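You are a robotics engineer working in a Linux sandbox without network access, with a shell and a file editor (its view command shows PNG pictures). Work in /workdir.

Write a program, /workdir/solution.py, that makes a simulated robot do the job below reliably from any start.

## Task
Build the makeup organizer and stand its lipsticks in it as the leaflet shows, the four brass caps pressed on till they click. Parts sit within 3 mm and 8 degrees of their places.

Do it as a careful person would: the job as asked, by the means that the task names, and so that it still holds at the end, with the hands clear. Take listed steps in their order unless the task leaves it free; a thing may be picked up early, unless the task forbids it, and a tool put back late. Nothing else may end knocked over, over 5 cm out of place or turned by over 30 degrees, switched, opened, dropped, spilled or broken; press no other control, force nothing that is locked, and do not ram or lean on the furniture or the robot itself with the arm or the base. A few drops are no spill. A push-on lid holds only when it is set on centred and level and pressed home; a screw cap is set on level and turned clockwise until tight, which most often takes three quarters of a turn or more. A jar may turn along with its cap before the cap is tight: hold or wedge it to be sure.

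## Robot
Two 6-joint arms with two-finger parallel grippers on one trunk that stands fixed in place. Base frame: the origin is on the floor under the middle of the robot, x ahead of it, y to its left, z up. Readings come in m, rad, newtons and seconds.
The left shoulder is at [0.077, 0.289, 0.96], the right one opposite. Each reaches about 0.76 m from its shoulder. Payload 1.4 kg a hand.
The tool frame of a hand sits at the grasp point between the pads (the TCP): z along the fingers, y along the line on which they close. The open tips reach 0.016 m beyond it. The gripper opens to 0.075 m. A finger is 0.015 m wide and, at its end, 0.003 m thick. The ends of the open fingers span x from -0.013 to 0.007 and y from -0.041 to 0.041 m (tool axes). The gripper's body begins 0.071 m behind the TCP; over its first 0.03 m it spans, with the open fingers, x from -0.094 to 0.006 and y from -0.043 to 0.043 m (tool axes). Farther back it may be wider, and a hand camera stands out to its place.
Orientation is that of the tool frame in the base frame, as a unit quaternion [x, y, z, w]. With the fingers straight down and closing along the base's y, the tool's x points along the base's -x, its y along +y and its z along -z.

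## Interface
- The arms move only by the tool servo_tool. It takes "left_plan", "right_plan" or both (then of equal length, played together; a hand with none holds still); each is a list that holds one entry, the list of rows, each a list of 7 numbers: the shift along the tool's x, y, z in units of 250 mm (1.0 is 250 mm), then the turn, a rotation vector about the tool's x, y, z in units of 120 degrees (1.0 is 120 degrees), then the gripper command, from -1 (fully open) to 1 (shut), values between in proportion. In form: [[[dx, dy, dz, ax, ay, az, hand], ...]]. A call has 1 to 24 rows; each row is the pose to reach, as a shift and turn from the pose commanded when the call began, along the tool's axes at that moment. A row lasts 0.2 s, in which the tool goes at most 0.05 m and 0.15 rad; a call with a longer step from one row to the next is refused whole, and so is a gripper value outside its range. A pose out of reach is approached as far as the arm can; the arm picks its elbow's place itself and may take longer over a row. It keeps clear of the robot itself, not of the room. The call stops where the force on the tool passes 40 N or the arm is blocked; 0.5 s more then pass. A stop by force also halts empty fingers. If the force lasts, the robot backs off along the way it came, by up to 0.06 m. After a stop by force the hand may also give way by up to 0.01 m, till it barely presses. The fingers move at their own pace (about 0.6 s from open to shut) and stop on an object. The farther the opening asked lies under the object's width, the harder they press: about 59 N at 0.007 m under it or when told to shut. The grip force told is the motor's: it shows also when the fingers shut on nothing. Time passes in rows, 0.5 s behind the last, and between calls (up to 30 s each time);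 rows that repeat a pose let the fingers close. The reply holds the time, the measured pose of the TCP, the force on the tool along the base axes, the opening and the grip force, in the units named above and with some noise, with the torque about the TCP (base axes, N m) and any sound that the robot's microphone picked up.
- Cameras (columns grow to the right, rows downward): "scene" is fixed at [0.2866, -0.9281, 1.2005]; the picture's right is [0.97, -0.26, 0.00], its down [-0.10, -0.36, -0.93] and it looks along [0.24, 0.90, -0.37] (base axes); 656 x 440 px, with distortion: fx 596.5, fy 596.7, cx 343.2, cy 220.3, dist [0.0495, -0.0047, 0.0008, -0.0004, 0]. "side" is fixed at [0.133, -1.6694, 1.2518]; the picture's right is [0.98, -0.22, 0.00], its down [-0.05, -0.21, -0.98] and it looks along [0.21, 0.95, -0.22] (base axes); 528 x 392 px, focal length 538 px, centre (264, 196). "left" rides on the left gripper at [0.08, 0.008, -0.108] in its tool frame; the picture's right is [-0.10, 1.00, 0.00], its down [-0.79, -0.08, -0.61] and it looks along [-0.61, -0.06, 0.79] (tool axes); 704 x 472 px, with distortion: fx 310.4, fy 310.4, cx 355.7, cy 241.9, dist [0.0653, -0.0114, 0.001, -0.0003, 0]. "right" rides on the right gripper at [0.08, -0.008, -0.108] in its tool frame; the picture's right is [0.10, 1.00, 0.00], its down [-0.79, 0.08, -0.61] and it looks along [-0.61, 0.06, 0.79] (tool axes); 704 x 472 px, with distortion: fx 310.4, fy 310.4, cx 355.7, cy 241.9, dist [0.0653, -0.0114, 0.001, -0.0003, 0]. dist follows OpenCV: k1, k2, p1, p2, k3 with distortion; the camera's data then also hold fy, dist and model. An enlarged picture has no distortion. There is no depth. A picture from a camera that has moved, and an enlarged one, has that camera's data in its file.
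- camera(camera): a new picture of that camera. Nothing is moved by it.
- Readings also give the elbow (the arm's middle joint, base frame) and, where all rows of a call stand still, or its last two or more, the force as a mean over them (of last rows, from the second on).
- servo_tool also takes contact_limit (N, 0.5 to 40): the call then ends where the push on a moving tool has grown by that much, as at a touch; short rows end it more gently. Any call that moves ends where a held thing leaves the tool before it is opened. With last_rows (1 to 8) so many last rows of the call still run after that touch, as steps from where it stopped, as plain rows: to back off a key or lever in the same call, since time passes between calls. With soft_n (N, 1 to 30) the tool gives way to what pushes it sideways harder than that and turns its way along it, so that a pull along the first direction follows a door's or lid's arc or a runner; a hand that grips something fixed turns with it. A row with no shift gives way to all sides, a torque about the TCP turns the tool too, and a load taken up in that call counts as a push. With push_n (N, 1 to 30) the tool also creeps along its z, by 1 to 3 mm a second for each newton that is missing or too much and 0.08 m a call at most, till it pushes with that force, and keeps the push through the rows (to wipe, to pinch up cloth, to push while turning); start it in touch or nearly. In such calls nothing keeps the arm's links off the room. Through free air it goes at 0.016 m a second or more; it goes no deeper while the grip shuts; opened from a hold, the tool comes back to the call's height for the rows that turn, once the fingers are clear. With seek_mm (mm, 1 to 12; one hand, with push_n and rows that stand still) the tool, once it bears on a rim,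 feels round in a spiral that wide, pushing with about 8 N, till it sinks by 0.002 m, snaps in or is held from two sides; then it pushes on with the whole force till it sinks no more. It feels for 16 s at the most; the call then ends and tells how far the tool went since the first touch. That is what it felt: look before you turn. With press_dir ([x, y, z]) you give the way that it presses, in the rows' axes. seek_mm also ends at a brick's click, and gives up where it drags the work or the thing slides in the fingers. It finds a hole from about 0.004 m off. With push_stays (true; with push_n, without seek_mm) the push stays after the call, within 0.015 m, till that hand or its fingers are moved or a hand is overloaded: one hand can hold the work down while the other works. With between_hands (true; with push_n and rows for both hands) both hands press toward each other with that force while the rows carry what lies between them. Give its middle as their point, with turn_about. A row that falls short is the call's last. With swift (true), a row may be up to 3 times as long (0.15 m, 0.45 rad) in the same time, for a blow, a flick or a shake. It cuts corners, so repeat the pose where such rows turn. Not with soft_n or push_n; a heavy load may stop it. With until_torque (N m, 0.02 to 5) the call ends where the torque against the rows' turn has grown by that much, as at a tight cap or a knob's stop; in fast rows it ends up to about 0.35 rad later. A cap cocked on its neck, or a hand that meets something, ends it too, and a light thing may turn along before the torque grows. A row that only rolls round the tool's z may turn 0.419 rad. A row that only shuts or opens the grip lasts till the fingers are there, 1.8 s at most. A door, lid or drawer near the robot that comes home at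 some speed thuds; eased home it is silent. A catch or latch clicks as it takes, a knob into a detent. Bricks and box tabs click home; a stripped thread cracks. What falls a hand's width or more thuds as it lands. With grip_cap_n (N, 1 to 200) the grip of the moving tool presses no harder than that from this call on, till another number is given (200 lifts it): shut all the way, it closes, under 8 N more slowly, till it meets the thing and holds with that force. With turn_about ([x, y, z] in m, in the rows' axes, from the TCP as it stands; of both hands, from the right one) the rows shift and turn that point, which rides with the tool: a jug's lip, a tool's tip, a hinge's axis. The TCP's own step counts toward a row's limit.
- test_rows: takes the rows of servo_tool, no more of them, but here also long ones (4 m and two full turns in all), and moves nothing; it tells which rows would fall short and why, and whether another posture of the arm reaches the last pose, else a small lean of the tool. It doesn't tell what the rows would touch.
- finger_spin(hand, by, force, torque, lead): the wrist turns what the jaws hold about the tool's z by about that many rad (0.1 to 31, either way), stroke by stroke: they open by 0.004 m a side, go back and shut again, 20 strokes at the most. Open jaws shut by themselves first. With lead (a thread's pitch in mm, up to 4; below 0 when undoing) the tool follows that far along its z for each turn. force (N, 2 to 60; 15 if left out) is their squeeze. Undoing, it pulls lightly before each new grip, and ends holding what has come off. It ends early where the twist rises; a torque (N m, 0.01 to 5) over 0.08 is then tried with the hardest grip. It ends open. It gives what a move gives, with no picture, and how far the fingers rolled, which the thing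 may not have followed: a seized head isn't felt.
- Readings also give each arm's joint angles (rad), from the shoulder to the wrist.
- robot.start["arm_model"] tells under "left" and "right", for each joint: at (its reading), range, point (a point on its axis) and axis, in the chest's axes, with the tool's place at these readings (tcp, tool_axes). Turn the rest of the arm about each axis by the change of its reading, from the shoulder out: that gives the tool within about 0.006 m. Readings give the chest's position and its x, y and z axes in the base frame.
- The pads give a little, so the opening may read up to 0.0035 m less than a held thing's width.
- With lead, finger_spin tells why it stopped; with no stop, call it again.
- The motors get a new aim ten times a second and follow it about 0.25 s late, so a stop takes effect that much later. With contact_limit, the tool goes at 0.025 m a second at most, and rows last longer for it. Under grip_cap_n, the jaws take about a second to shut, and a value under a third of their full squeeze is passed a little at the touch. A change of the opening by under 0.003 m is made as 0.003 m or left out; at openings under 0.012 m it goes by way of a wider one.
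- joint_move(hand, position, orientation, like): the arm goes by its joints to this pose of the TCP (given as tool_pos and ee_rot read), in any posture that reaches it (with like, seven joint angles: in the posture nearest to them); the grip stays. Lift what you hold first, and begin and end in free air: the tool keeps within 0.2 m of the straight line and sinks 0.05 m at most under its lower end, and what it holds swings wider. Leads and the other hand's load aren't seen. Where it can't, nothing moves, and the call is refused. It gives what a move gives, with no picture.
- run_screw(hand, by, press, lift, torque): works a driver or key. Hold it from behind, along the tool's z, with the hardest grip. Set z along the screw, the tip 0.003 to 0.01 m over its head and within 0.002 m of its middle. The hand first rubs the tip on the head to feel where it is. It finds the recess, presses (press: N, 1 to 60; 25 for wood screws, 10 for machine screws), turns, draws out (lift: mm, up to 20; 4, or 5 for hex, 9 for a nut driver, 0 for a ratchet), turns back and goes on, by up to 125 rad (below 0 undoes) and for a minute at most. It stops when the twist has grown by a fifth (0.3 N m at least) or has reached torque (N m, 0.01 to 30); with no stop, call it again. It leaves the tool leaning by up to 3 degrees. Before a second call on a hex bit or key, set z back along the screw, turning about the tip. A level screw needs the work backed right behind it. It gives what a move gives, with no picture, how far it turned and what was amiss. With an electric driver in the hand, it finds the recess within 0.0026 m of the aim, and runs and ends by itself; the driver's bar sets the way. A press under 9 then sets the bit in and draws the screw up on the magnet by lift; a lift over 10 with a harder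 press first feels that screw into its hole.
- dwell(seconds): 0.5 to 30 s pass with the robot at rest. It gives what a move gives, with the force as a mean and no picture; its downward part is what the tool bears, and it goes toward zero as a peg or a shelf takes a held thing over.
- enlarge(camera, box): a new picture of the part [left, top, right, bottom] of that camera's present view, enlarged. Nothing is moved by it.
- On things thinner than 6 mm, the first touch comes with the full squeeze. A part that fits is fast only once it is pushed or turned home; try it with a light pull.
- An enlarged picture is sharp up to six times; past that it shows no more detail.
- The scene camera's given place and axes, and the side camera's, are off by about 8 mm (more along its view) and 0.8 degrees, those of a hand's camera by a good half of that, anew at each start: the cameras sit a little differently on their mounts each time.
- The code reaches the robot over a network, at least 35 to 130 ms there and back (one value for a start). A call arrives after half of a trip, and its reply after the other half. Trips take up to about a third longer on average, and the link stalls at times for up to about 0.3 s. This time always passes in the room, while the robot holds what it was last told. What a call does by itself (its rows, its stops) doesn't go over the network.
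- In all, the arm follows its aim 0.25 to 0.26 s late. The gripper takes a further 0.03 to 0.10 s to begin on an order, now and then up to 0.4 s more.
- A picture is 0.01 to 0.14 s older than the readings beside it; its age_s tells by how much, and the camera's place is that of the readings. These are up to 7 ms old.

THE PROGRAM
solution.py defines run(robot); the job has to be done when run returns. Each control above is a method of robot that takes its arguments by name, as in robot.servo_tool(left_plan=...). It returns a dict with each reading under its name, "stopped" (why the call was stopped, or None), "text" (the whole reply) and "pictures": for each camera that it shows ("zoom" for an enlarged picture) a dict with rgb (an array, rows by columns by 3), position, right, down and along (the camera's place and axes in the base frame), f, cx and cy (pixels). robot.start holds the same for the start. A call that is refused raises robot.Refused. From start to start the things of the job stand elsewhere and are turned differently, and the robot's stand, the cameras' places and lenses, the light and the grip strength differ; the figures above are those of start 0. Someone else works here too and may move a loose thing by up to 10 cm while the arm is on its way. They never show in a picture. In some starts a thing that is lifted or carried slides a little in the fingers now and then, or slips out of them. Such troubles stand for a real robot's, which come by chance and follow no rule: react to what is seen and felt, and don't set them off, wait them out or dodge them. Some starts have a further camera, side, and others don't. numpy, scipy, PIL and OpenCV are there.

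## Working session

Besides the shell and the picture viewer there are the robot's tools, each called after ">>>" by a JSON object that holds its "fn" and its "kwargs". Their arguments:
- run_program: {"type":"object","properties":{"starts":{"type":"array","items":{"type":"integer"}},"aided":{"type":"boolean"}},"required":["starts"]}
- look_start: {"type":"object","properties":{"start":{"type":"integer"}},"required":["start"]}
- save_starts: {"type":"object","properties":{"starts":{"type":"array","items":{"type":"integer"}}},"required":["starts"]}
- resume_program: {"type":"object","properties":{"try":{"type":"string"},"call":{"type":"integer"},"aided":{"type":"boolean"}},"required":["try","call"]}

Start 0 reads:
time_s: 0.0
left_tool_pos: [0.3173, 0.1012, 0.9769]
left_ee_rot: [0.003, 1.0, -0.004, 0.0]
left_force: [0.2, 0.3, -0.2]
left_moment: [-0.02, -0.01, -0.03]
left_finger_gap: 0.075
left_grasp_force: 0.0
left_joint angles: [0.581, 0.339, 0.0, 1.44, 1.358, 1.564, 0.576]
left_elbow: [0.15, 0.241, 1.209]
right_tool_pos: [0.2531, -0.4762, 1.0051]
right_ee_rot: [0.003, 1.0, -0.009, -0.001]
right_force: [0.5, 0.2, -0.5]
right_moment: [0.02, 0.03, -0.02]
right_finger_gap: 0.075
right_grasp_force: 0.0
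right_joint angles: [-0.632, 0.084, 0.0, 1.639, 1.41, 1.585, -0.627]
right_elbow: [0.094, -0.3252, 1.223]
chest position: [0.0001, 0.0, 0.96]
chest axes: [[1.0, -0.0002, 0.0], [0.0002, 1.0, 0.0], [0.0, 0.0, 1.0]]
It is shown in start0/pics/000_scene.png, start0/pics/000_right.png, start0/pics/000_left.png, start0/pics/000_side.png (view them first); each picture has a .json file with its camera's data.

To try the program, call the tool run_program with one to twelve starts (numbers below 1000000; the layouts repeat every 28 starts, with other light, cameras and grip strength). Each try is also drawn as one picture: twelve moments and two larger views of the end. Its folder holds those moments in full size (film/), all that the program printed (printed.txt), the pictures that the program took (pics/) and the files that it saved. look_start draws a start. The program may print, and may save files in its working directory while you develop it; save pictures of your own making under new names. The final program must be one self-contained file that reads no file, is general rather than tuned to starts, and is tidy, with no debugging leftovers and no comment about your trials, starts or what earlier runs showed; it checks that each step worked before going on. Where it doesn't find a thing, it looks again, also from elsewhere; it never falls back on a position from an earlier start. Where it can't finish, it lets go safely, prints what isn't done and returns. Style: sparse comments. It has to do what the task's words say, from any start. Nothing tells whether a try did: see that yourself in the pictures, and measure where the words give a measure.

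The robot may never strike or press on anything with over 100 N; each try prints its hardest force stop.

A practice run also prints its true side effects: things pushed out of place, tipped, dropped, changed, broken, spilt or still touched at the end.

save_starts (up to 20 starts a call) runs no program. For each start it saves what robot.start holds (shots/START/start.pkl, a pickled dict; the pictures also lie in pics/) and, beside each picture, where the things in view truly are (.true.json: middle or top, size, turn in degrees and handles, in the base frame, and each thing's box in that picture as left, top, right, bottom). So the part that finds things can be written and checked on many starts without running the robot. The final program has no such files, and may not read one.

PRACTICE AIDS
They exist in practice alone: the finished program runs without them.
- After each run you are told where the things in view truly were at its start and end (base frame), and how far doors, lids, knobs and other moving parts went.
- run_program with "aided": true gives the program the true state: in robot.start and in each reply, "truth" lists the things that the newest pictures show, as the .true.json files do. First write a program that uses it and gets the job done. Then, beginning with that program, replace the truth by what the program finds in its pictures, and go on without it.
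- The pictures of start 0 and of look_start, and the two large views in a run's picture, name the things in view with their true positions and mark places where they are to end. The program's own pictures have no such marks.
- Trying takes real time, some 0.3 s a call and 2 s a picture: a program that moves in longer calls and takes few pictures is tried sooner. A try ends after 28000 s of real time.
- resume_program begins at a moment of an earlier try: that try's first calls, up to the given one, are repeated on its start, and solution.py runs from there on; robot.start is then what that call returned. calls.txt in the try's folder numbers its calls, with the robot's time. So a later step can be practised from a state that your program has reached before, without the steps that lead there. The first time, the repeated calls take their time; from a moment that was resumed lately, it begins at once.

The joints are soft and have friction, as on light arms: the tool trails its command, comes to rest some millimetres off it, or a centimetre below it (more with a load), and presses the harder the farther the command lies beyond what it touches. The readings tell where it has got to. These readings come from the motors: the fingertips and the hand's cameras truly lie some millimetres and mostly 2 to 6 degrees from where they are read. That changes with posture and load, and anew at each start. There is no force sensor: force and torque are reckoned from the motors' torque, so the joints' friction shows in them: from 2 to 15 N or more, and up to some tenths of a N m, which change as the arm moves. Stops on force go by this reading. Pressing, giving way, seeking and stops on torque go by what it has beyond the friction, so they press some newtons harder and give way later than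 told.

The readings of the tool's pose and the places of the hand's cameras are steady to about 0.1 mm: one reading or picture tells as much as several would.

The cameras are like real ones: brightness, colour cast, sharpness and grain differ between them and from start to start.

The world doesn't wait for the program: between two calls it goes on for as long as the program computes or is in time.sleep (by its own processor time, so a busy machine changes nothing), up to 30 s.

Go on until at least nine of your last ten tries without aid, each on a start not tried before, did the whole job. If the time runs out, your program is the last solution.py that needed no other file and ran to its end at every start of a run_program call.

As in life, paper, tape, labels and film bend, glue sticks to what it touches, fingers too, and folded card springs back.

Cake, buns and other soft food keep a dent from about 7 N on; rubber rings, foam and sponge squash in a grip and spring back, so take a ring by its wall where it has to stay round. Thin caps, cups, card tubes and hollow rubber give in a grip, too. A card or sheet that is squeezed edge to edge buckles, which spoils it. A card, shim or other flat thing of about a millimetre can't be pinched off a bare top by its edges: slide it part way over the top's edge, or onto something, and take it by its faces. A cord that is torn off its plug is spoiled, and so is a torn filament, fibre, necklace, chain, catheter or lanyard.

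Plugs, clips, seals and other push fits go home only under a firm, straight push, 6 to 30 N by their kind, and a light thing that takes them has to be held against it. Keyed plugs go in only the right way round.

```bash
cd /workdir; ls -laR . | head -50; cat start0/pics/*.json; nproc; free -g; python3 -c "import cv2, scipy, numpy; print(cv2.__version__, scipy.__version__, numpy.__version__)"; pip list 2>/dev/null
```

```text
.:
total 16
drwxr-xr-x  4 agent agent 4096 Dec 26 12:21 .
drwxr-xr-x 22 root  root  4096 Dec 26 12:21 ..
drwxr-xr-x  2 agent agent 4096 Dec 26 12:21 pics
drwxr-xr-x  3 agent agent 4096 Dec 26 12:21 start0

./pics:
total 8
drwxr-xr-x 2 agent agent 4096 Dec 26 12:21 .
drwxr-xr-x 4 agent agent 4096 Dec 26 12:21 ..

./start0:
total 12
drwxr-xr-x 3 agent agent 4096 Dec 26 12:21 .
drwxr-xr-x 4 agent agent 4096 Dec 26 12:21 ..
drwxr-xr-x 2 agent agent 4096 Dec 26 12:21 pics

./start0/pics:
total 1608
drwxr-xr-x 2 agent agent   4096 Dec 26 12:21 .
drwxr-xr-x 3 agent agent   4096 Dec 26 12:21 ..
-rw-r--r-- 1 agent agent    278 Jan  1  1970 000_left.json
-rw-r--r-- 1 agent agent 481572 Jan  1  1970 000_left.png
-rw-r--r-- 1 agent agent    276 Jan  1  1970 000_right.json
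-rw-r--r-- 1 agent agent 410107 Jan  1  1970 000_right.png
-rw-r--r-- 1 agent agent    278 Jan  1  1970 000_scene.json
-rw-r--r-- 1 agent agent 438970 Jan  1  1970 000_scene.png
-rw-r--r-- 1 agent agent    198 Jan  1  1970 000_side.json
-rw-r--r-- 1 agent agent 280551 Jan  1  1970 000_side.png
{"position": [0.2369, 0.1104, 1.0851], "right": [0.1009, 0.9948, -0.0091], "down": [0.7874, -0.0744, 0.6121], "along": [0.6082, -0.0689, -0.7908], "f": 310.4, "cx": 355.7, "cy": 241.9, "fy": 310.4, "dist": [0.0653, -0.0114, 0.001, -0.0003, 0], "model": "radial", "age_s": 0.025}{"position": [0.1732, -0.4822, 1.1133], "right": [-0.0932, 0.9955, -0.017], "down": [0.7884, 0.0842, 0.6093], "along": [0.608, 0.0432, -0.7927], "f": 310.4, "cx": 355.7, "cy": 241.9, "fy": 310.4, "dist": [0.0653, -0.0114, 0.001, -0.0003, 0], "model": "radial", "age_s": 0.029}{"position": [0.2866, -0.9281, 1.2005], "right": [0.9654, -0.2609, 0.0], "down": [-0.0963, -0.3565, -0.9293], "along": [0.2425, 0.8971, -0.3692], "f": 596.5, "cx": 343.2, "cy": 220.3, "fy": 596.7, "dist": [0.0495, -0.0047, 0.0008, -0.0004, 0], "model": "radial", "age_s": 0.048}{"position": [0.133, -1.6694, 1.2518], "right": [0.9757, -0.2193, 0.0], "down": [-0.0473, -0.2105, -0.9765], "along": [0.2141, 0.9527, -0.2157], "f": 538.5, "cx": 264.0, "cy": 196.0, "age_s": 0.036}2
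               total        used        free      shared  buff/cache   available
Mem:               3           0           3           0           0           3
Swap:              0           0           0
4.12.0 1.16.1 2.3.5
```

View /workdir/start0/pics/000_scene.png

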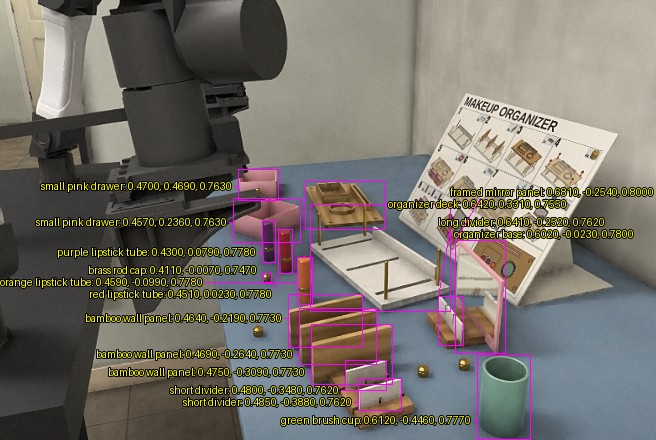

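View /workdir/start0/pics/000_right.png

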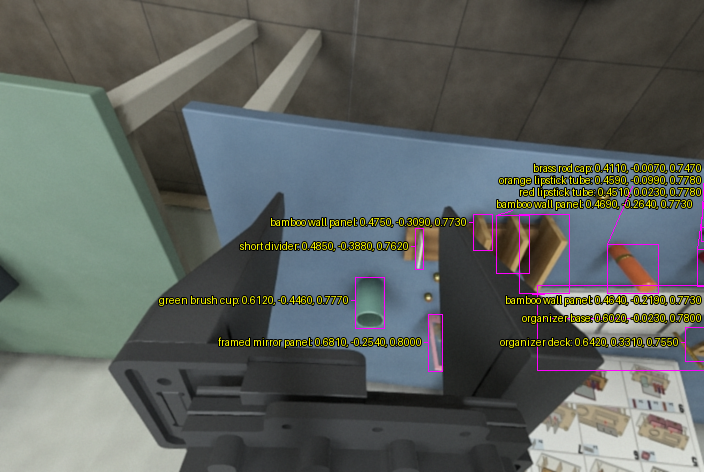

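View /workdir/start0/pics/000_left.png

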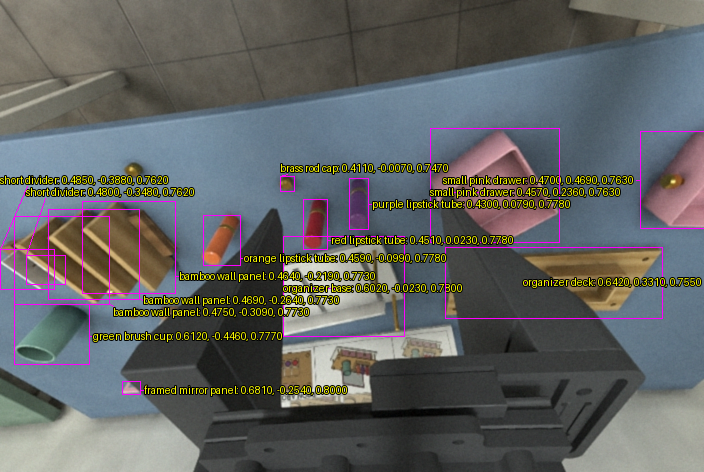

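View /workdir/start0/pics/000_side.png

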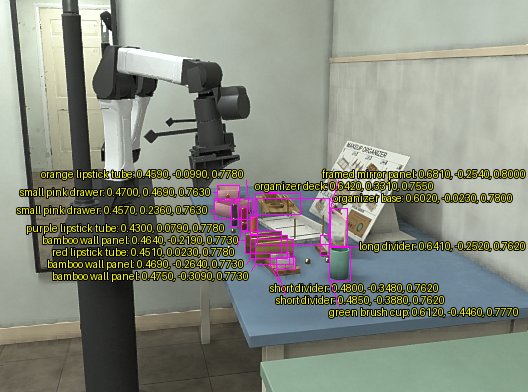

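>>> {"fn": "save_starts", "kwargs": {"starts": [0,1,2,3,4,5,6,7,8,9,10,11,12,13,14,15,16,17,18,19]}}

```text
shots/0: start.pkl, pics/000_scene.true.json, pics/000_right.true.json, pics/000_left.true.json, pics/000_side.true.json
shots/1: start.pkl, pics/000_scene.true.json, pics/000_right.true.json, pics/000_left.true.json, pics/000_side.true.json
shots/2: start.pkl, pics/000_scene.true.json, pics/000_right.true.json, pics/000_left.true.json, pics/000_side.true.json
shots/3: start.pkl, pics/000_scene.true.json, pics/000_right.true.json, pics/000_left.true.json, pics/000_side.true.json
shots/4: start.pkl, pics/000_scene.true.json, pics/000_right.true.json, pics/000_left.true.json, pics/000_side.true.json
shots/5: start.pkl, pics/000_scene.true.json, pics/000_right.true.json, pics/000_left.true.json, pics/000_side.true.json
shots/6: start.pkl, pics/000_scene.true.json, pics/000_right.true.json, pics/000_left.true.json, pics/000_side.true.json
shots/7: start.pkl, pics/000_scene.true.json, pics/000_right.true.json, pics/000_left.true.json, pics/000_side.true.json
shots/8: start.pkl, pics/000_scene.true.json, pics/000_right.true.json, pics/000_left.true.json, pics/000_side.true.json
shots/9: start.pkl, pics/000_scene.true.json, pics/000_right.true.json, pics/000_left.true.json, pics/000_side.true.json
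shots/10: start.pkl, pics/000_scene.true.json, pics/000_right.true.json, pics/000_left.true.json, pics/000_side.true.json
shots/11: start.pkl, pics/000_scene.true.json, pics/000_right.true.json, pics/000_left.true.json, pics/000_side.true.json
shots/12: start.pkl, pics/000_scene.true.json, pics/000_right.true.json, pics/000_left.true.json, pics/000_side.true.json
shots/13: start.pkl, pics/000_scene.true.json, pics/000_right.true.json, pics/000_left.true.json, pics/000_side.true.json
shots/14: start.pkl, pics/000_scene.true.json, pics/000_right.true.json, pics/000_left.true.json, pics/000_side.true.json
shots/15: start.pkl, pics/000_scene.true.json, pics/000_right.true.json, pics/000_left.true.json, pics/000_side.true.json
shots/16: start.pkl, pics/000_scene.true.json, pics/000_right.true.json, pics/000_left.true.json, pics/000_side.true.json
shots/17: start.pkl, pics/000_scene.true.json, pics/000_right.true.json, pics/000_left.true.json, pics/000_side.true.json
shots/18: start.pkl, pics/000_scene.true.json, pics/000_right.true.json, pics/000_left.true.json, pics/000_side.true.json
shots/19: start.pkl, pics/000_scene.true.json, pics/000_right.true.json, pics/000_left.true.json, pics/000_side.true.json
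```

```bash
cd /workdir; ls -R shots | head -40; cat shots/0/pics/*scene*.true.json | python3 -m json.tool | head -150
```

```text
shots:
0
1
10
11
12
13
14
15
16
17
18
19
2
3
4
5
6
7
8
9

shots/0:
pics
start.pkl

shots/0/pics:
000_left.json
000_left.png
000_left.true.json
000_right.json
000_right.png
000_right.true.json
000_scene.json
000_scene.png
000_scene.true.json
000_side.json
000_side.png
000_side.true.json

{
    "time_s": 0.0,
    "things": [
        {
            "name": "organizer base",
            "centre": [
                0.602,
                -0.023,
                0.78
            ],
            "size": [
                0.27,
                0.13,
                0.08
            ],
            "yaw": -78.0,
            "tilt": 0,
            "foot_top_z": [
                0.74,
                0.82
            ],
            "box": [
                310,
                204,
                450,
                311
            ]
        },
        {
            "name": "bamboo wall panel",
            "centre": [
                0.464,
                -0.219,
                0.773
            ],
            "size": [
                0.008,
                0.11,
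                0.056
            ],
            "yaw": -83.0,
            "tilt": 0,
            "foot_top_z": [
                0.745,
                0.801
            ],
            "box": [
                288,
                294,
                362,
                347
            ]
        },
        {
            "name": "bamboo wall panel",
            "centre": [
                0.469,
                -0.264,
                0.773
            ],
            "size": [
                0.008,
                0.11,
                0.056
            ],
            "yaw": -83.0,
            "tilt": 0,
            "foot_top_z": [
                0.745,
                0.801
            ],
            "box": [
                299,
                308,
                376,
                364
            ]
        },
        {
            "name": "bamboo wall panel",
            "centre": [
                0.475,
                -0.309,
                0.773
            ],
            "size": [
                0.008,
                0.11,
                0.056
            ],
            "yaw": -83.0,
            "tilt": 0,
            "foot_top_z": [
                0.745,
                0.801
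            ],
            "box": [
                311,
                324,
                392,
                384
            ]
        },
        {
            "name": "organizer deck",
            "centre": [
                0.642,
                0.331,
                0.755
            ],
            "size": [
                0.27,
                0.13,
                0.03
            ],
            "yaw": -94.0,
            "tilt": 0,
            "foot_top_z": [
                0.74,
                0.77
            ],
            "box": [
                305,
                181,
                384,
                229
            ]
        },
        {
            "name": "small pink drawer",
            "centre": [
                0.47,
                0.469,
                0.763
            ],
            "size": [
                0.09,
                0.124,
                0.047
            ],
            "yaw": -10.0,
            "tilt": 0,
            "foot_top_z": [
                0.74,
                0.787
            ],
            "box": [
                238,
                169,
                278,
```

```bash
cd /workdir; cat > /tmp/t.py <<'E'
import json,glob,pickle,numpy as np
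for s in range(20):
    d={}
    for f in glob.glob(f'shots/{s}/pics/*.true.json'):
        j=json.load(open(f))
        for t in j['things']:
            d[(t['name'],tuple(t.get('centre',t.get('top',[]))))]=t
        ks=[k for k in j if k not in('time_s','things')]
        if ks: print(ks)
    if s<3:
        print('START',s)
        for k in sorted(d):
            t=dict(d[k]); t.pop('box'); print(t)
st=pickle.load(open('shots/0/start.pkl','rb'))
for k,v in st.items():
    if k=='pictures':
        for c,p in v.items(): print(c,{a:(b if a!='rgb' else b.shape) for a,b in p.items()})
    else: print(k,v)
E
python3 /tmp/t.py
```

```text
START 0
{'name': 'bamboo wall panel', 'centre': [0.464, -0.219, 0.773], 'size': [0.008, 0.11, 0.056], 'yaw': -83.0, 'tilt': 0, 'foot_top_z': [0.745, 0.801]}
{'name': 'bamboo wall panel', 'centre': [0.469, -0.264, 0.773], 'size': [0.008, 0.11, 0.056], 'yaw': -83.0, 'tilt': 0, 'foot_top_z': [0.745, 0.801]}
{'name': 'bamboo wall panel', 'centre': [0.475, -0.309, 0.773], 'size': [0.008, 0.11, 0.056], 'yaw': -83.0, 'tilt': 0, 'foot_top_z': [0.745, 0.801]}
{'name': 'brass rod cap', 'centre': [0.411, -0.007, 0.747], 'size': [0.014, 0.014, 0.014], 'yaw': -62.0, 'tilt': 0, 'foot_top_z': [0.74, 0.754]}
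{'name': 'framed mirror panel', 'centre': [0.681, -0.254, 0.8], 'size': [0.14, 0.005, 0.11], 'yaw': -93.0, 'tilt': 0, 'foot_top_z': [0.745, 0.855]}
{'name': 'green brush cup', 'centre': [0.612, -0.446, 0.777], 'size': [0.05, 0.05, 0.075], 'yaw': 54.0, 'tilt': 0, 'foot_top_z': [0.74, 0.815]}Traceback (most recent call last):
  File "/tmp/t.py", line 13, in <module>
    t=dict(d[k]); t.pop('box'); print(t)
                  ~~~~~^^^^^^^
KeyError: 'box'
```

```bash
cd /workdir; cat > /tmp/m.py <<'E'
import cv2,numpy as np
for cam in ['scene']:
  for k in range(2):
    ims=[cv2.resize(cv2.imread(f'shots/{s}/pics/000_{cam}.png'),(656,440)) for s in range(k*9,k*9+9)]
    cv2.imwrite(f'/tmp/m_{cam}{k}.png',np.vstack([np.hstack(ims[i*3:i*3+3]) for i in range(3)]))
E
python3 /tmp/m.py
```

```text
(no output)
```

View /tmp/m_scene0.png

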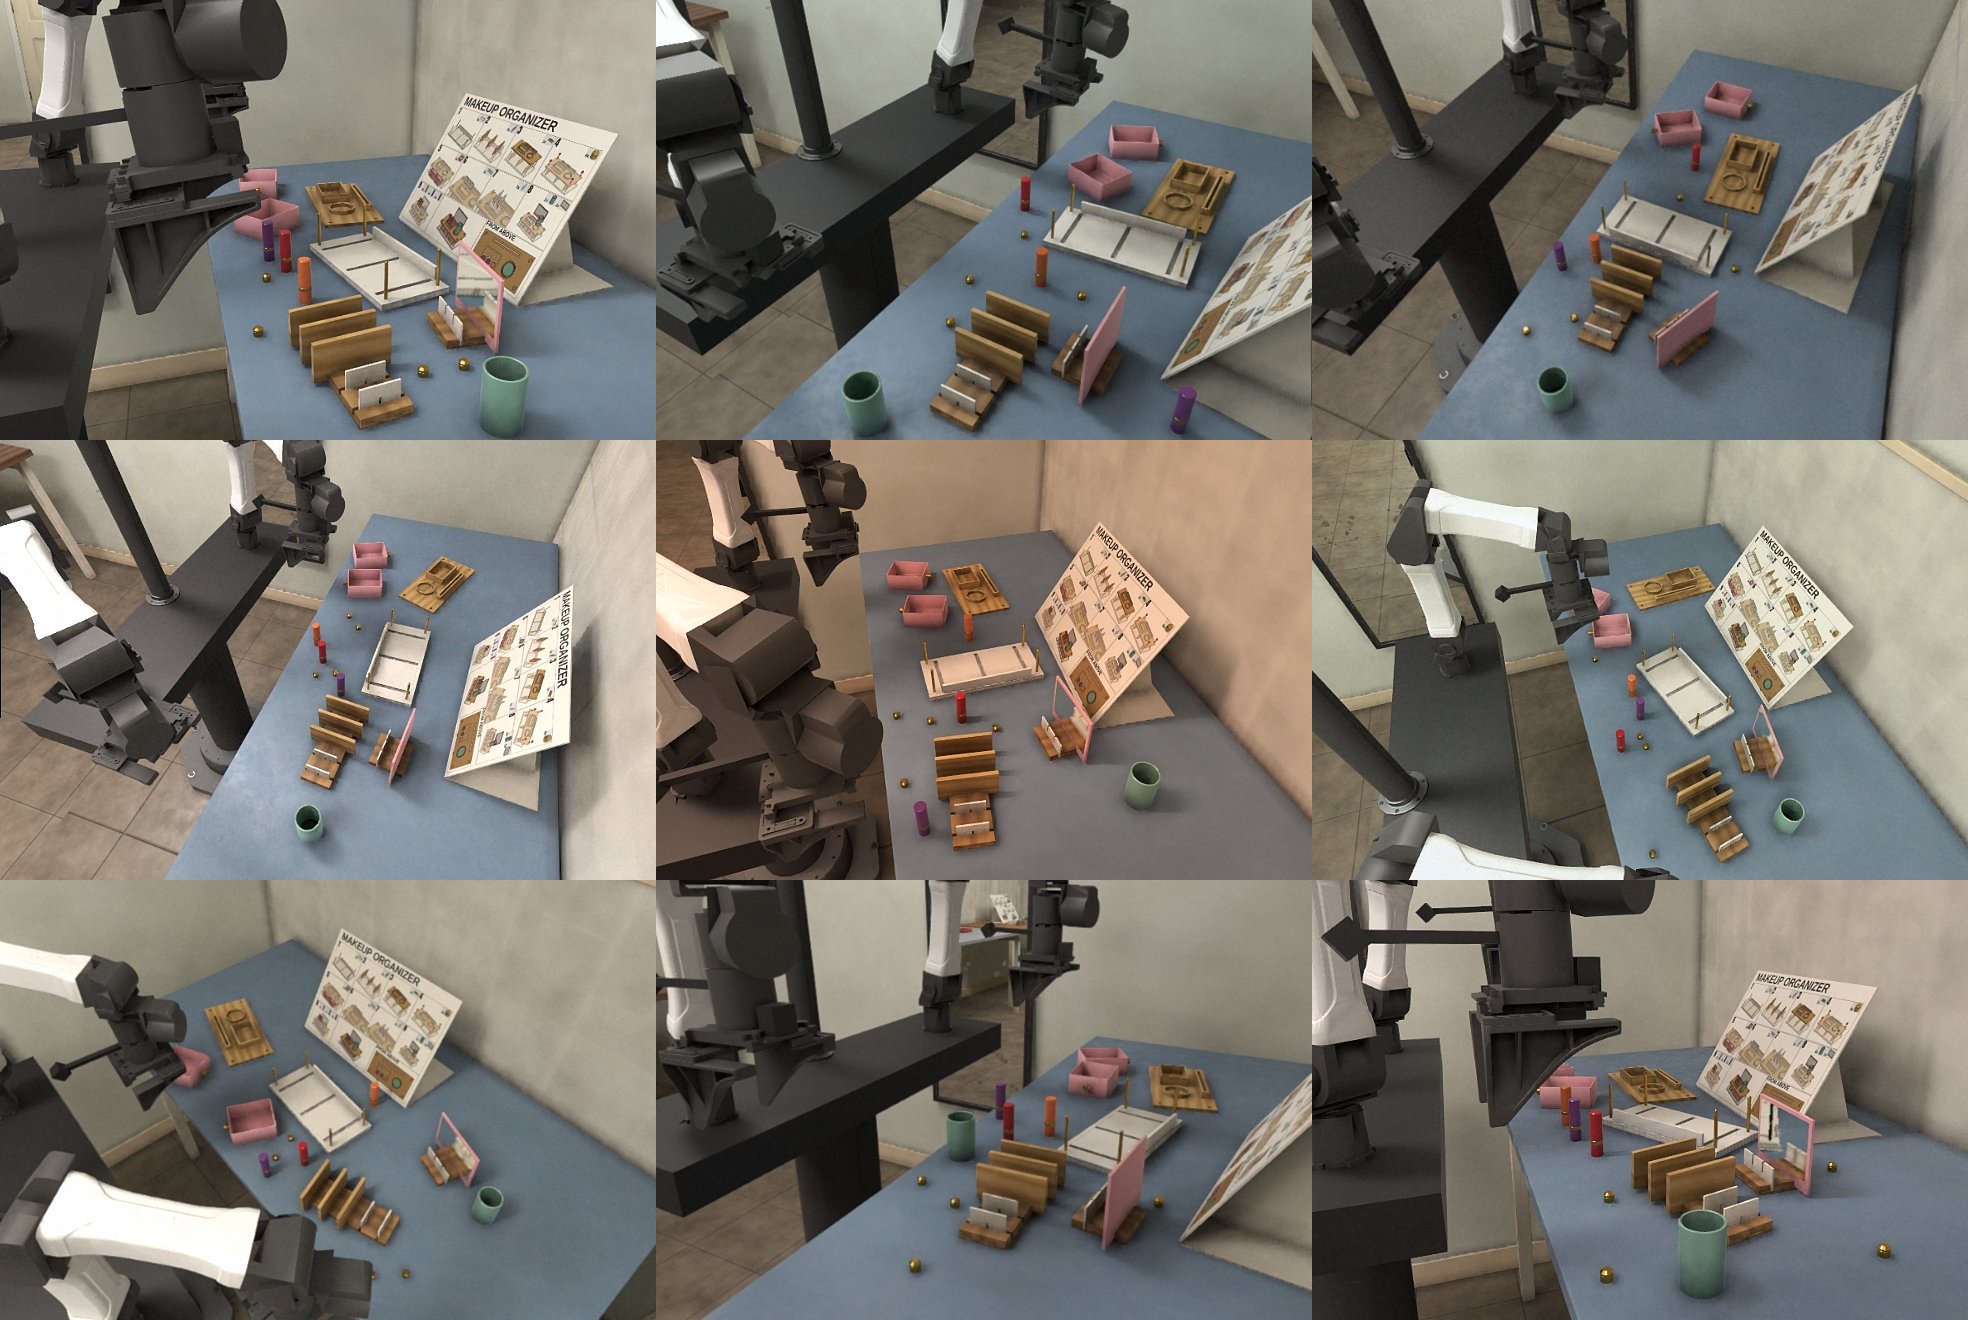

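```bash
cd /workdir; sed -i "s/t.pop('box')/t.pop('box',0)/" /tmp/t.py; python3 /tmp/t.py
```

```text
START 0
{'name': 'bamboo wall panel', 'centre': [0.464, -0.219, 0.773], 'size': [0.008, 0.11, 0.056], 'yaw': -83.0, 'tilt': 0, 'foot_top_z': [0.745, 0.801]}
{'name': 'bamboo wall panel', 'centre': [0.469, -0.264, 0.773], 'size': [0.008, 0.11, 0.056], 'yaw': -83.0, 'tilt': 0, 'foot_top_z': [0.745, 0.801]}
{'name': 'bamboo wall panel', 'centre': [0.475, -0.309, 0.773], 'size': [0.008, 0.11, 0.056], 'yaw': -83.0, 'tilt': 0, 'foot_top_z': [0.745, 0.801]}
{'name': 'brass rod cap', 'centre': [0.411, -0.007, 0.747], 'size': [0.014, 0.014, 0.014], 'yaw': -62.0, 'tilt': 0, 'foot_top_z': [0.74, 0.754]}
{'name': 'framed mirror panel', 'centre': [0.681, -0.254, 0.8], 'size': [0.14, 0.005, 0.11], 'yaw': -93.0, 'tilt': 0, 'foot_top_z': [0.745, 0.855]}
{'name': 'green brush cup', 'centre': [0.612, -0.446, 0.777], 'size': [0.05, 0.05, 0.075], 'yaw': 54.0, 'tilt': 0, 'foot_top_z': [0.74, 0.815]}
{'name': 'long divider', 'centre': [0.641, -0.252, 0.762], 'size': [0.003, 0.083, 0.034], 'yaw': -3.0, 'tilt': 0, 'foot_top_z': [0.745, 0.779]}
{'name': 'orange lipstick tube', 'centre': [0.459, -0.099, 0.778], 'size': [0.021, 0.021, 0.076], 'yaw': -102.0, 'tilt': 0, 'foot_top_z': [0.74, 0.816]}
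{'name': 'organizer base', 'centre': [0.602, -0.023, 0.78], 'size': [0.27, 0.13, 0.08], 'yaw': -78.0, 'tilt': 0, 'foot_top_z': [0.74, 0.82]}
{'name': 'organizer deck', 'centre': [0.642, 0.331, 0.755], 'size': [0.27, 0.13, 0.03], 'yaw': -94.0, 'tilt': 0, 'foot_top_z': [0.74, 0.77]}
{'name': 'purple lipstick tube', 'centre': [0.43, 0.079, 0.778], 'size': [0.021, 0.021, 0.076], 'yaw': 45.0, 'tilt': 0, 'foot_top_z': [0.74, 0.816]}
{'name': 'red lipstick tube', 'centre': [0.451, 0.023, 0.778], 'size': [0.021, 0.021, 0.076], 'yaw': -92.0, 'tilt': 0, 'foot_top_z': [0.74, 0.816]}
{'name': 'short divider', 'centre': [0.48, -0.348, 0.762], 'size': [0.003, 0.054, 0.034], 'yaw': -83.0, 'tilt': 0, 'foot_top_z': [0.745, 0.779]}
{'name': 'short divider', 'centre': [0.485, -0.388, 0.762], 'size': [0.003, 0.054, 0.034], 'yaw': -83.0, 'tilt': 0, 'foot_top_z': [0.745, 0.779]}
{'name': 'small pink drawer', 'centre': [0.457, 0.236, 0.763], 'size': [0.09, 0.124, 0.047], 'yaw': 124.0, 'tilt': 0, 'foot_top_z': [0.74, 0.787]}
{'name': 'small pink drawer', 'centre': [0.47, 0.469, 0.763], 'size': [0.09, 0.124, 0.047], 'yaw': -10.0, 'tilt': 0, 'foot_top_z': [0.74, 0.787]}
START 1
{'name': 'bamboo wall panel', 'centre': [0.491, -0.121, 0.773], 'size': [0.008, 0.11, 0.056], 'yaw': -88.0, 'tilt': 0, 'foot_top_z': [0.745, 0.801]}
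{'name': 'bamboo wall panel', 'centre': [0.492, -0.166, 0.773], 'size': [0.008, 0.11, 0.056], 'yaw': -88.0, 'tilt': 0, 'foot_top_z': [0.745, 0.801]}
{'name': 'bamboo wall panel', 'centre': [0.494, -0.211, 0.773], 'size': [0.008, 0.11, 0.056], 'yaw': -88.0, 'tilt': 0, 'foot_top_z': [0.745, 0.801]}
{'name': 'brass rod cap', 'centre': [0.547, 0.002, 0.747], 'size': [0.014, 0.014, 0.014], 'yaw': 107.0, 'tilt': 0, 'foot_top_z': [0.74, 0.754]}
{'name': 'framed mirror panel', 'centre': [0.635, -0.128, 0.8], 'size': [0.14, 0.005, 0.11], 'yaw': -89.0, 'tilt': 0, 'foot_top_z': [0.745, 0.855]}
{'name': 'green brush cup', 'centre': [0.401, -0.368, 0.777], 'size': [0.05, 0.05, 0.075], 'yaw': -6.0, 'tilt': 0, 'foot_top_z': [0.74, 0.815]}
{'name': 'long divider', 'centre': [0.595, -0.128, 0.762], 'size': [0.003, 0.083, 0.034], 'yaw': 1.0, 'tilt': 0, 'foot_top_z': [0.745, 0.779]}
{'name': 'orange lipstick tube', 'centre': [0.47, -0.003, 0.778], 'size': [0.021, 0.021, 0.076], 'yaw': 120.0, 'tilt': 0, 'foot_top_z': [0.74, 0.816]}
{'name': 'organizer base', 'centre': [0.552, 0.17, 0.78], 'size': [0.27, 0.13, 0.08], 'yaw': 4.0, 'tilt': 0, 'foot_top_z': [0.74, 0.82]}
{'name': 'organizer deck', 'centre': [0.612, 0.42, 0.755], 'size': [0.27, 0.13, 0.03], 'yaw': -89.0, 'tilt': 0, 'foot_top_z': [0.74, 0.77]}
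{'name': 'purple lipstick tube', 'centre': [0.761, -0.158, 0.778], 'size': [0.021, 0.021, 0.076], 'yaw': 45.0, 'tilt': 0, 'foot_top_z': [0.74, 0.816]}
{'name': 'red lipstick tube', 'centre': [0.333, 0.185, 0.778], 'size': [0.021, 0.021, 0.076], 'yaw': 152.0, 'tilt': 0, 'foot_top_z': [0.74, 0.816]}
{'name': 'short divider', 'centre': [0.495, -0.251, 0.762], 'size': [0.003, 0.054, 0.034], 'yaw': -88.0, 'tilt': 0, 'foot_top_z': [0.745, 0.779]}
{'name': 'short divider', 'centre': [0.497, -0.291, 0.762], 'size': [0.003, 0.054, 0.034], 'yaw': -88.0, 'tilt': 0, 'foot_top_z': [0.745, 0.779]}
{'name': 'small pink drawer', 'centre': [0.42, 0.353, 0.763], 'size': [0.09, 0.124, 0.047], 'yaw': -112.0, 'tilt': 0, 'foot_top_z': [0.74, 0.787]}
{'name': 'small pink drawer', 'centre': [0.44, 0.547, 0.763], 'size': [0.09, 0.124, 0.047], 'yaw': 116.0, 'tilt': 0, 'foot_top_z': [0.74, 0.787]}
START 2
{'name': 'bamboo wall panel', 'centre': [0.52, -0.139, 0.773], 'size': [0.008, 0.11, 0.056], 'yaw': -91.0, 'tilt': 0, 'foot_top_z': [0.745, 0.801]}
{'name': 'bamboo wall panel', 'centre': [0.521, -0.094, 0.773], 'size': [0.008, 0.11, 0.056], 'yaw': -91.0, 'tilt': 0, 'foot_top_z': [0.745, 0.801]}
{'name': 'bamboo wall panel', 'centre': [0.521, -0.049, 0.773], 'size': [0.008, 0.11, 0.056], 'yaw': -91.0, 'tilt': 0, 'foot_top_z': [0.745, 0.801]}
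{'name': 'brass rod cap', 'centre': [0.529, 0.186, 0.747], 'size': [0.014, 0.014, 0.014], 'yaw': -133.0, 'tilt': 0, 'foot_top_z': [0.74, 0.754]}
{'name': 'framed mirror panel', 'centre': [0.676, -0.174, 0.8], 'size': [0.14, 0.005, 0.11], 'yaw': -117.0, 'tilt': 0, 'foot_top_z': [0.745, 0.855]}
{'name': 'green brush cup', 'centre': [0.508, -0.351, 0.777], 'size': [0.05, 0.05, 0.075], 'yaw': 83.0, 'tilt': 0, 'foot_top_z': [0.74, 0.815]}
{'name': 'long divider', 'centre': [0.64, -0.156, 0.762], 'size': [0.003, 0.083, 0.034], 'yaw': -27.0, 'tilt': 0, 'foot_top_z': [0.745, 0.779]}
{'name': 'orange lipstick tube', 'centre': [0.43, -0.053, 0.778], 'size': [0.021, 0.021, 0.076], 'yaw': 18.0, 'tilt': 0, 'foot_top_z': [0.74, 0.816]}
{'name': 'organizer base', 'centre': [0.536, 0.067, 0.78], 'size': [0.27, 0.13, 0.08], 'yaw': 177.0, 'tilt': 0, 'foot_top_z': [0.74, 0.82]}
{'name': 'organizer deck', 'centre': [0.642, 0.336, 0.755], 'size': [0.27, 0.13, 0.03], 'yaw': -87.0, 'tilt': 0, 'foot_top_z': [0.74, 0.77]}
{'name': 'purple lipstick tube', 'centre': [0.373, -0.099, 0.778], 'size': [0.021, 0.021, 0.076], 'yaw': -54.0, 'tilt': 0, 'foot_top_z': [0.74, 0.816]}
{'name': 'red lipstick tube', 'centre': [0.526, 0.302, 0.778], 'size': [0.021, 0.021, 0.076], 'yaw': 31.0, 'tilt': 0, 'foot_top_z': [0.74, 0.816]}
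{'name': 'short divider', 'centre': [0.519, -0.219, 0.762], 'size': [0.003, 0.054, 0.034], 'yaw': -91.0, 'tilt': 0, 'foot_top_z': [0.745, 0.779]}
{'name': 'short divider', 'centre': [0.52, -0.179, 0.762], 'size': [0.003, 0.054, 0.034], 'yaw': -91.0, 'tilt': 0, 'foot_top_z': [0.745, 0.779]}
{'name': 'small pink drawer', 'centre': [0.43, 0.408, 0.763], 'size': [0.09, 0.124, 0.047], 'yaw': -57.0, 'tilt': 0, 'foot_top_z': [0.74, 0.787]}
{'name': 'small pink drawer', 'centre': [0.531, 0.586, 0.763], 'size': [0.09, 0.124, 0.047], 'yaw': 87.0, 'tilt': 0, 'foot_top_z': [0.74, 0.787]}
stopped None
text time_s: 0.0
left_tool_pos: [0.3173, 0.1012, 0.9769]
left_ee_rot: [0.003, 1.0, -0.004, 0.0]
left_force: [0.2, 0.3, -0.2]
left_moment: [-0.02, -0.01, -0.03]
left_finger_gap: 0.075
left_grasp_force: 0.0
left_joint angles: [0.581, 0.339, 0.0, 1.44, 1.358, 1.564, 0.576]
left_elbow: [0.15, 0.241, 1.209]
right_tool_pos: [0.2531, -0.4762, 1.0051]
right_ee_rot: [0.003, 1.0, -0.009, -0.001]
right_force: [0.5, 0.2, -0.5]
right_moment: [0.02, 0.03, -0.02]
right_finger_gap: 0.075
right_grasp_force: 0.0
right_joint angles: [-0.632, 0.084, 0.0, 1.639, 1.41, 1.585, -0.627]
right_elbow: [0.094, -0.3252, 1.223]
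chest position: [0.0001, 0.0, 0.96]
chest axes: [[1.0, -0.0002, 0.0], [0.0002, 1.0, 0.0], [0.0, 0.0, 1.0]]
time_s 0.0
left_tool_pos [0.3173, 0.1012, 0.9769]
left_ee_rot [0.003, 1.0, -0.004, 0.0]
left_force [0.2, 0.3, -0.2]
left_moment [-0.02, -0.01, -0.03]
left_finger_gap 0.075
left_grasp_force 0.0
left_joint angles [0.581, 0.339, 0.0, 1.44, 1.358, 1.564, 0.576]
left_elbow [0.15, 0.241, 1.209]
right_tool_pos [0.2531, -0.4762, 1.0051]
right_ee_rot [0.003, 1.0, -0.009, -0.001]
right_force [0.5, 0.2, -0.5]
right_moment [0.02, 0.03, -0.02]
right_finger_gap 0.075
right_grasp_force 0.0
right_joint angles [-0.632, 0.084, 0.0, 1.639, 1.41, 1.585, -0.627]
right_elbow [0.094, -0.3252, 1.223]
chest position [0.0001, 0.0, 0.96]
chest axes [[1.0, -0.0002, 0.0], [0.0002, 1.0, 0.0], [0.0, 0.0, 1.0]]
scene {'position': array([ 0.2866, -0.9281,  1.2005]), 'right': array([ 0.9654, -0.2609,  0.    ]), 'down': array([-0.0963, -0.3565, -0.9293]), 'along': array([ 0.2425,  0.8971, -0.3692]), 'f': 596.5, 'cx': 343.2, 'cy': 220.3, 'fy': 596.7, 'dist': array([ 0.0495, -0.0047,  0.0008, -0.0004,  0.    ]), 'model': 'radial', 'age_s': 0.048, 'rgb': (440, 656, 3)}
right {'position': array([ 0.1732, -0.4822,  1.1133]), 'right': array([-0.0932,  0.9955, -0.017 ]), 'down': array([0.7884, 0.0842, 0.6093]), 'along': array([ 0.608 ,  0.0432, -0.7927]), 'f': 310.4, 'cx': 355.7, 'cy': 241.9, 'fy': 310.4, 'dist': array([ 0.0653, -0.0114,  0.001 , -0.0003,  0.    ]), 'model': 'radial', 'age_s': 0.029, 'rgb': (472, 704, 3)}
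left {'position': array([0.2369, 0.1104, 1.0851]), 'right': array([ 0.1009,  0.9948, -0.0091]), 'down': array([ 0.7874, -0.0744,  0.6121]), 'along': array([ 0.6082, -0.0689, -0.7908]), 'f': 310.4, 'cx': 355.7, 'cy': 241.9, 'fy': 310.4, 'dist': array([ 0.0653, -0.0114,  0.001 , -0.0003,  0.    ]), 'model': 'radial', 'age_s': 0.025, 'rgb': (472, 704, 3)}
side {'position': array([ 0.133 , -1.6694,  1.2518]), 'right': array([ 0.9757, -0.2193,  0.    ]), 'down': array([-0.0473, -0.2105, -0.9765]), 'along': array([ 0.2141,  0.9527, -0.2157]), 'f': 538.5, 'cx': 264.0, 'cy': 196.0, 'age_s': 0.036, 'rgb': (392, 528, 3)}
arm_model {'left': {'at': [0.58067, 0.33929, 0.0, 1.4392, 1.35822, 1.56347, 0.57648], 'range': [[-2.58309, 3.01942], [-1.53589, 2.05949], [0.0, 0.0], [0.03491, 3.05433], [-1.53589, 1.53589], [0.03491, 3.10669], [-2.05949, 2.05949]], 'point': [[0.06, 0.3, -0.0409], [0.0767, 0.289, 0.0], [0.0767, 0.289, 0.0], [0.1502, 0.2408, 0.249], [0.3609, 0.1025, 0.2571], [0.3943, 0.0806, 0.1833], [0.3613, 0.102, 0.1478]], 'axis': [[0.0, 0.0, -1.0], [0.5486, 0.8361, 0.0], [0.0, 0.0, 0.0], [0.5486, 0.8361, 0.0], [0.5486, 0.8361, 0.0], [0.8361, -0.5486, 0.0048], [0.0, 0.0088, 1.0]], 'slides': [False, False, False, False, False, False, False], 'tcp': [0.3173, 0.101, 0.0168], 'tool_axes': [[-1.0, 0.0043, 0.0], [0.0043, 1.0, -0.0088], [0.0, -0.0088, -1.0]]}, 'right': {'at': [-0.63146, 0.08395, 0.0, 1.63817, 1.4104, 1.58511, -0.62622], 'range': [[-2.58309, 3.01942], [-1.53589, 2.05949], [0.0, 0.0], [0.03491, 3.05433], [-1.53589, 1.53589], [0.03491, 3.10669], [-2.05949, 2.05949]], 'point': [[0.06, -0.3, -0.0409], [0.0762, -0.3118, 0.0], [0.0762, -0.3118, 0.0], [0.094, -0.3249, 0.2631], [0.2968, -0.4732, 0.2854], [0.3293, -0.4969, 0.2118], [0.2973, -0.4742, 0.1762]], 'axis': [[0.0, 0.0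, 1.0], [0.5903, 0.8072, 0.0], [0.0, 0.0, 0.0], [0.5903, 0.8072, 0.0], [0.5903, 0.8072, 0.0], [-0.8072, 0.5903, -0.009], [-0.0011, -0.0168, -0.9999]], 'slides': [False, False, False, False, False, False, False], 'tcp': [0.2532, -0.4762, 0.0452], 'tool_axes': [[-1.0, 0.0053, 0.0011], [0.0053, 0.9998, -0.0168], [-0.0011, -0.0168, -0.9999]]}}
```

>>> {"fn": "save_starts", "kwargs": {"starts": [20,21,22,23,24,25,26,27,28,29,30,31,32,33,34,35,36,37,38,39]}}

```text
shots/20: start.pkl, pics/000_scene.true.json, pics/000_right.true.json, pics/000_left.true.json, pics/000_side.true.json
shots/21: start.pkl, pics/000_scene.true.json, pics/000_right.true.json, pics/000_left.true.json, pics/000_side.true.json
shots/22: start.pkl, pics/000_scene.true.json, pics/000_right.true.json, pics/000_left.true.json, pics/000_side.true.json
shots/23: start.pkl, pics/000_scene.true.json, pics/000_right.true.json, pics/000_left.true.json, pics/000_side.true.json
shots/24: start.pkl, pics/000_scene.true.json, pics/000_right.true.json, pics/000_left.true.json, pics/000_side.true.json
shots/25: start.pkl, pics/000_scene.true.json, pics/000_right.true.json, pics/000_left.true.json, pics/000_side.true.json
shots/26: start.pkl, pics/000_scene.true.json, pics/000_right.true.json, pics/000_left.true.json, pics/000_side.true.json
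shots/27: start.pkl, pics/000_scene.true.json, pics/000_right.true.json, pics/000_left.true.json, pics/000_side.true.json
shots/28: start.pkl, pics/000_scene.true.json, pics/000_right.true.json, pics/000_left.true.json, pics/000_side.true.json
shots/29: start.pkl, pics/000_scene.true.json, pics/000_right.true.json, pics/000_left.true.json, pics/000_side.true.json
shots/30: start.pkl, pics/000_scene.true.json, pics/000_right.true.json, pics/000_left.true.json, pics/000_side.true.json
shots/31: start.pkl, pics/000_scene.true.json, pics/000_right.true.json, pics/000_left.true.json, pics/000_side.true.json
shots/32: start.pkl, pics/000_scene.true.json, pics/000_right.true.json, pics/000_left.true.json, pics/000_side.true.json
shots/33: start.pkl, pics/000_scene.true.json, pics/000_right.true.json, pics/000_left.true.json, pics/000_side.true.json
shots/34: start.pkl, pics/000_scene.true.json, pics/000_right.true.json, pics/000_left.true.json, pics/000_side.true.json
shots/35: start.pkl, pics/000_scene.true.json, pics/000_right.true.json, pics/000_left.true.json, pics/000_side.true.json
shots/36: start.pkl, pics/000_scene.true.json, pics/000_right.true.json, pics/000_left.true.json, pics/000_side.true.json
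shots/37: start.pkl, pics/000_scene.true.json, pics/000_right.true.json, pics/000_left.true.json, pics/000_side.true.json
shots/38: start.pkl, pics/000_scene.true.json, pics/000_right.true.json, pics/000_left.true.json, pics/000_side.true.json
shots/39: start.pkl, pics/000_scene.true.json, pics/000_right.true.json, pics/000_left.true.json, pics/000_side.true.json
```

View /tmp/m_scene1.png

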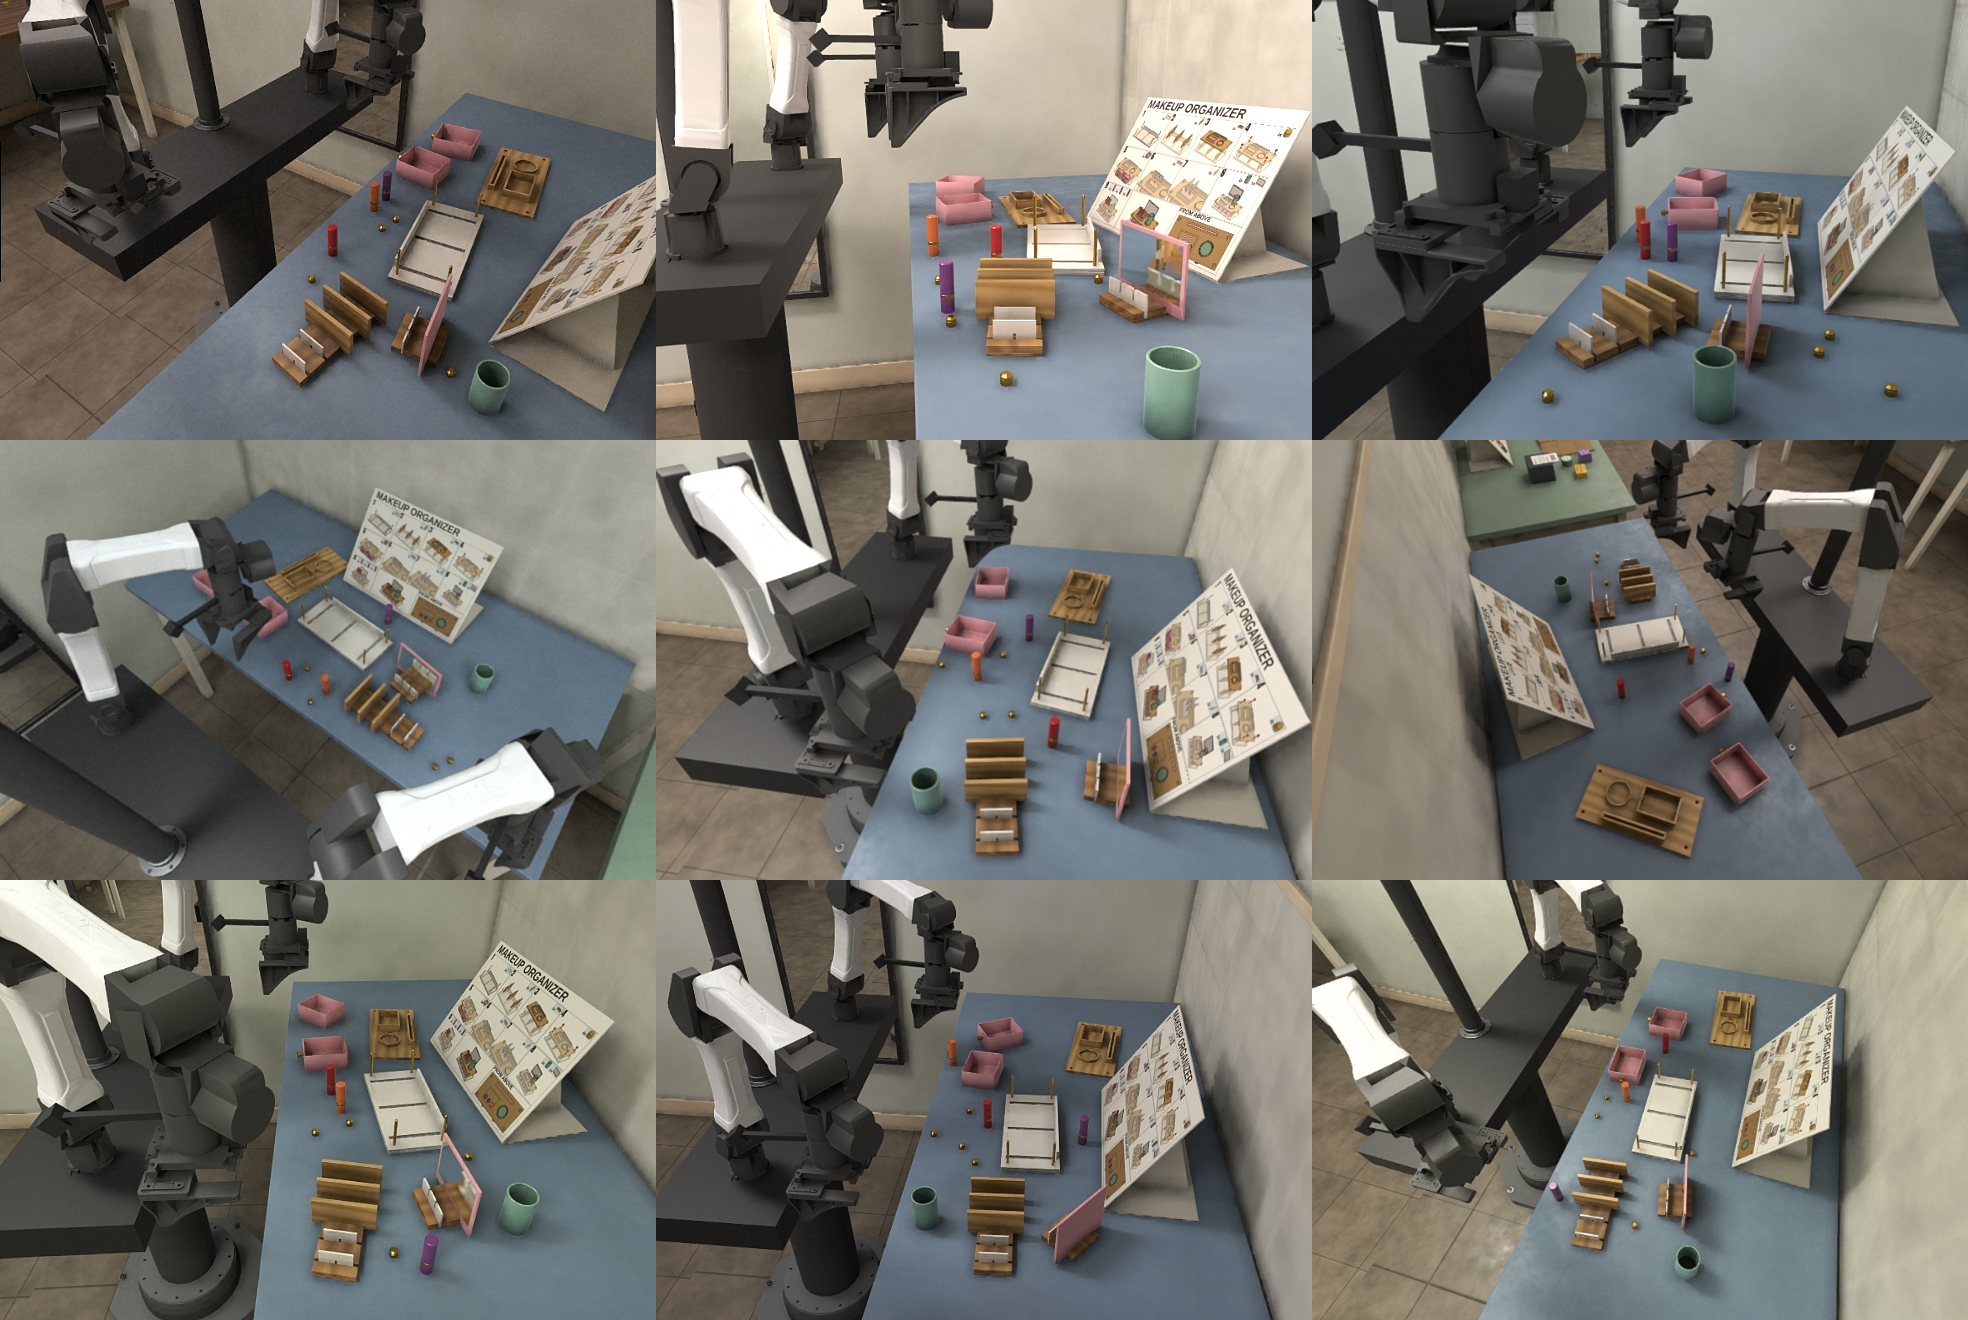

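```bash
cd /workdir; cat > solution.py <<'E'
import cv2, numpy as np
def run(robot):
    def z(cam,box,name):
        r=robot.enlarge(camera=cam,box=box)
        p=r['pictures']['zoom']
        print(name,{k:(v if k!='rgb' else v.shape) for k,v in p.items()}, r['text'][:300], list(r.keys()))
        cv2.imwrite(name+'.png',p['rgb'][...,::-1])
    z('scene',[425,85,656,295],'all')
    z('scene',[460,110,570,180],'a')
    z('scene',[550,110,656,180],'b')
    z('scene',[440,145,550,225],'c')
    z('scene',[530,155,640,235],'d')
    z('scene',[420,180,540,260],'e')
    z('scene',[500,200,610,285],'f')
    z('scene',[300,180,550,370],'g')
    z('scene',[260,160,440,240],'h')
E
```

```text
(no output)
```

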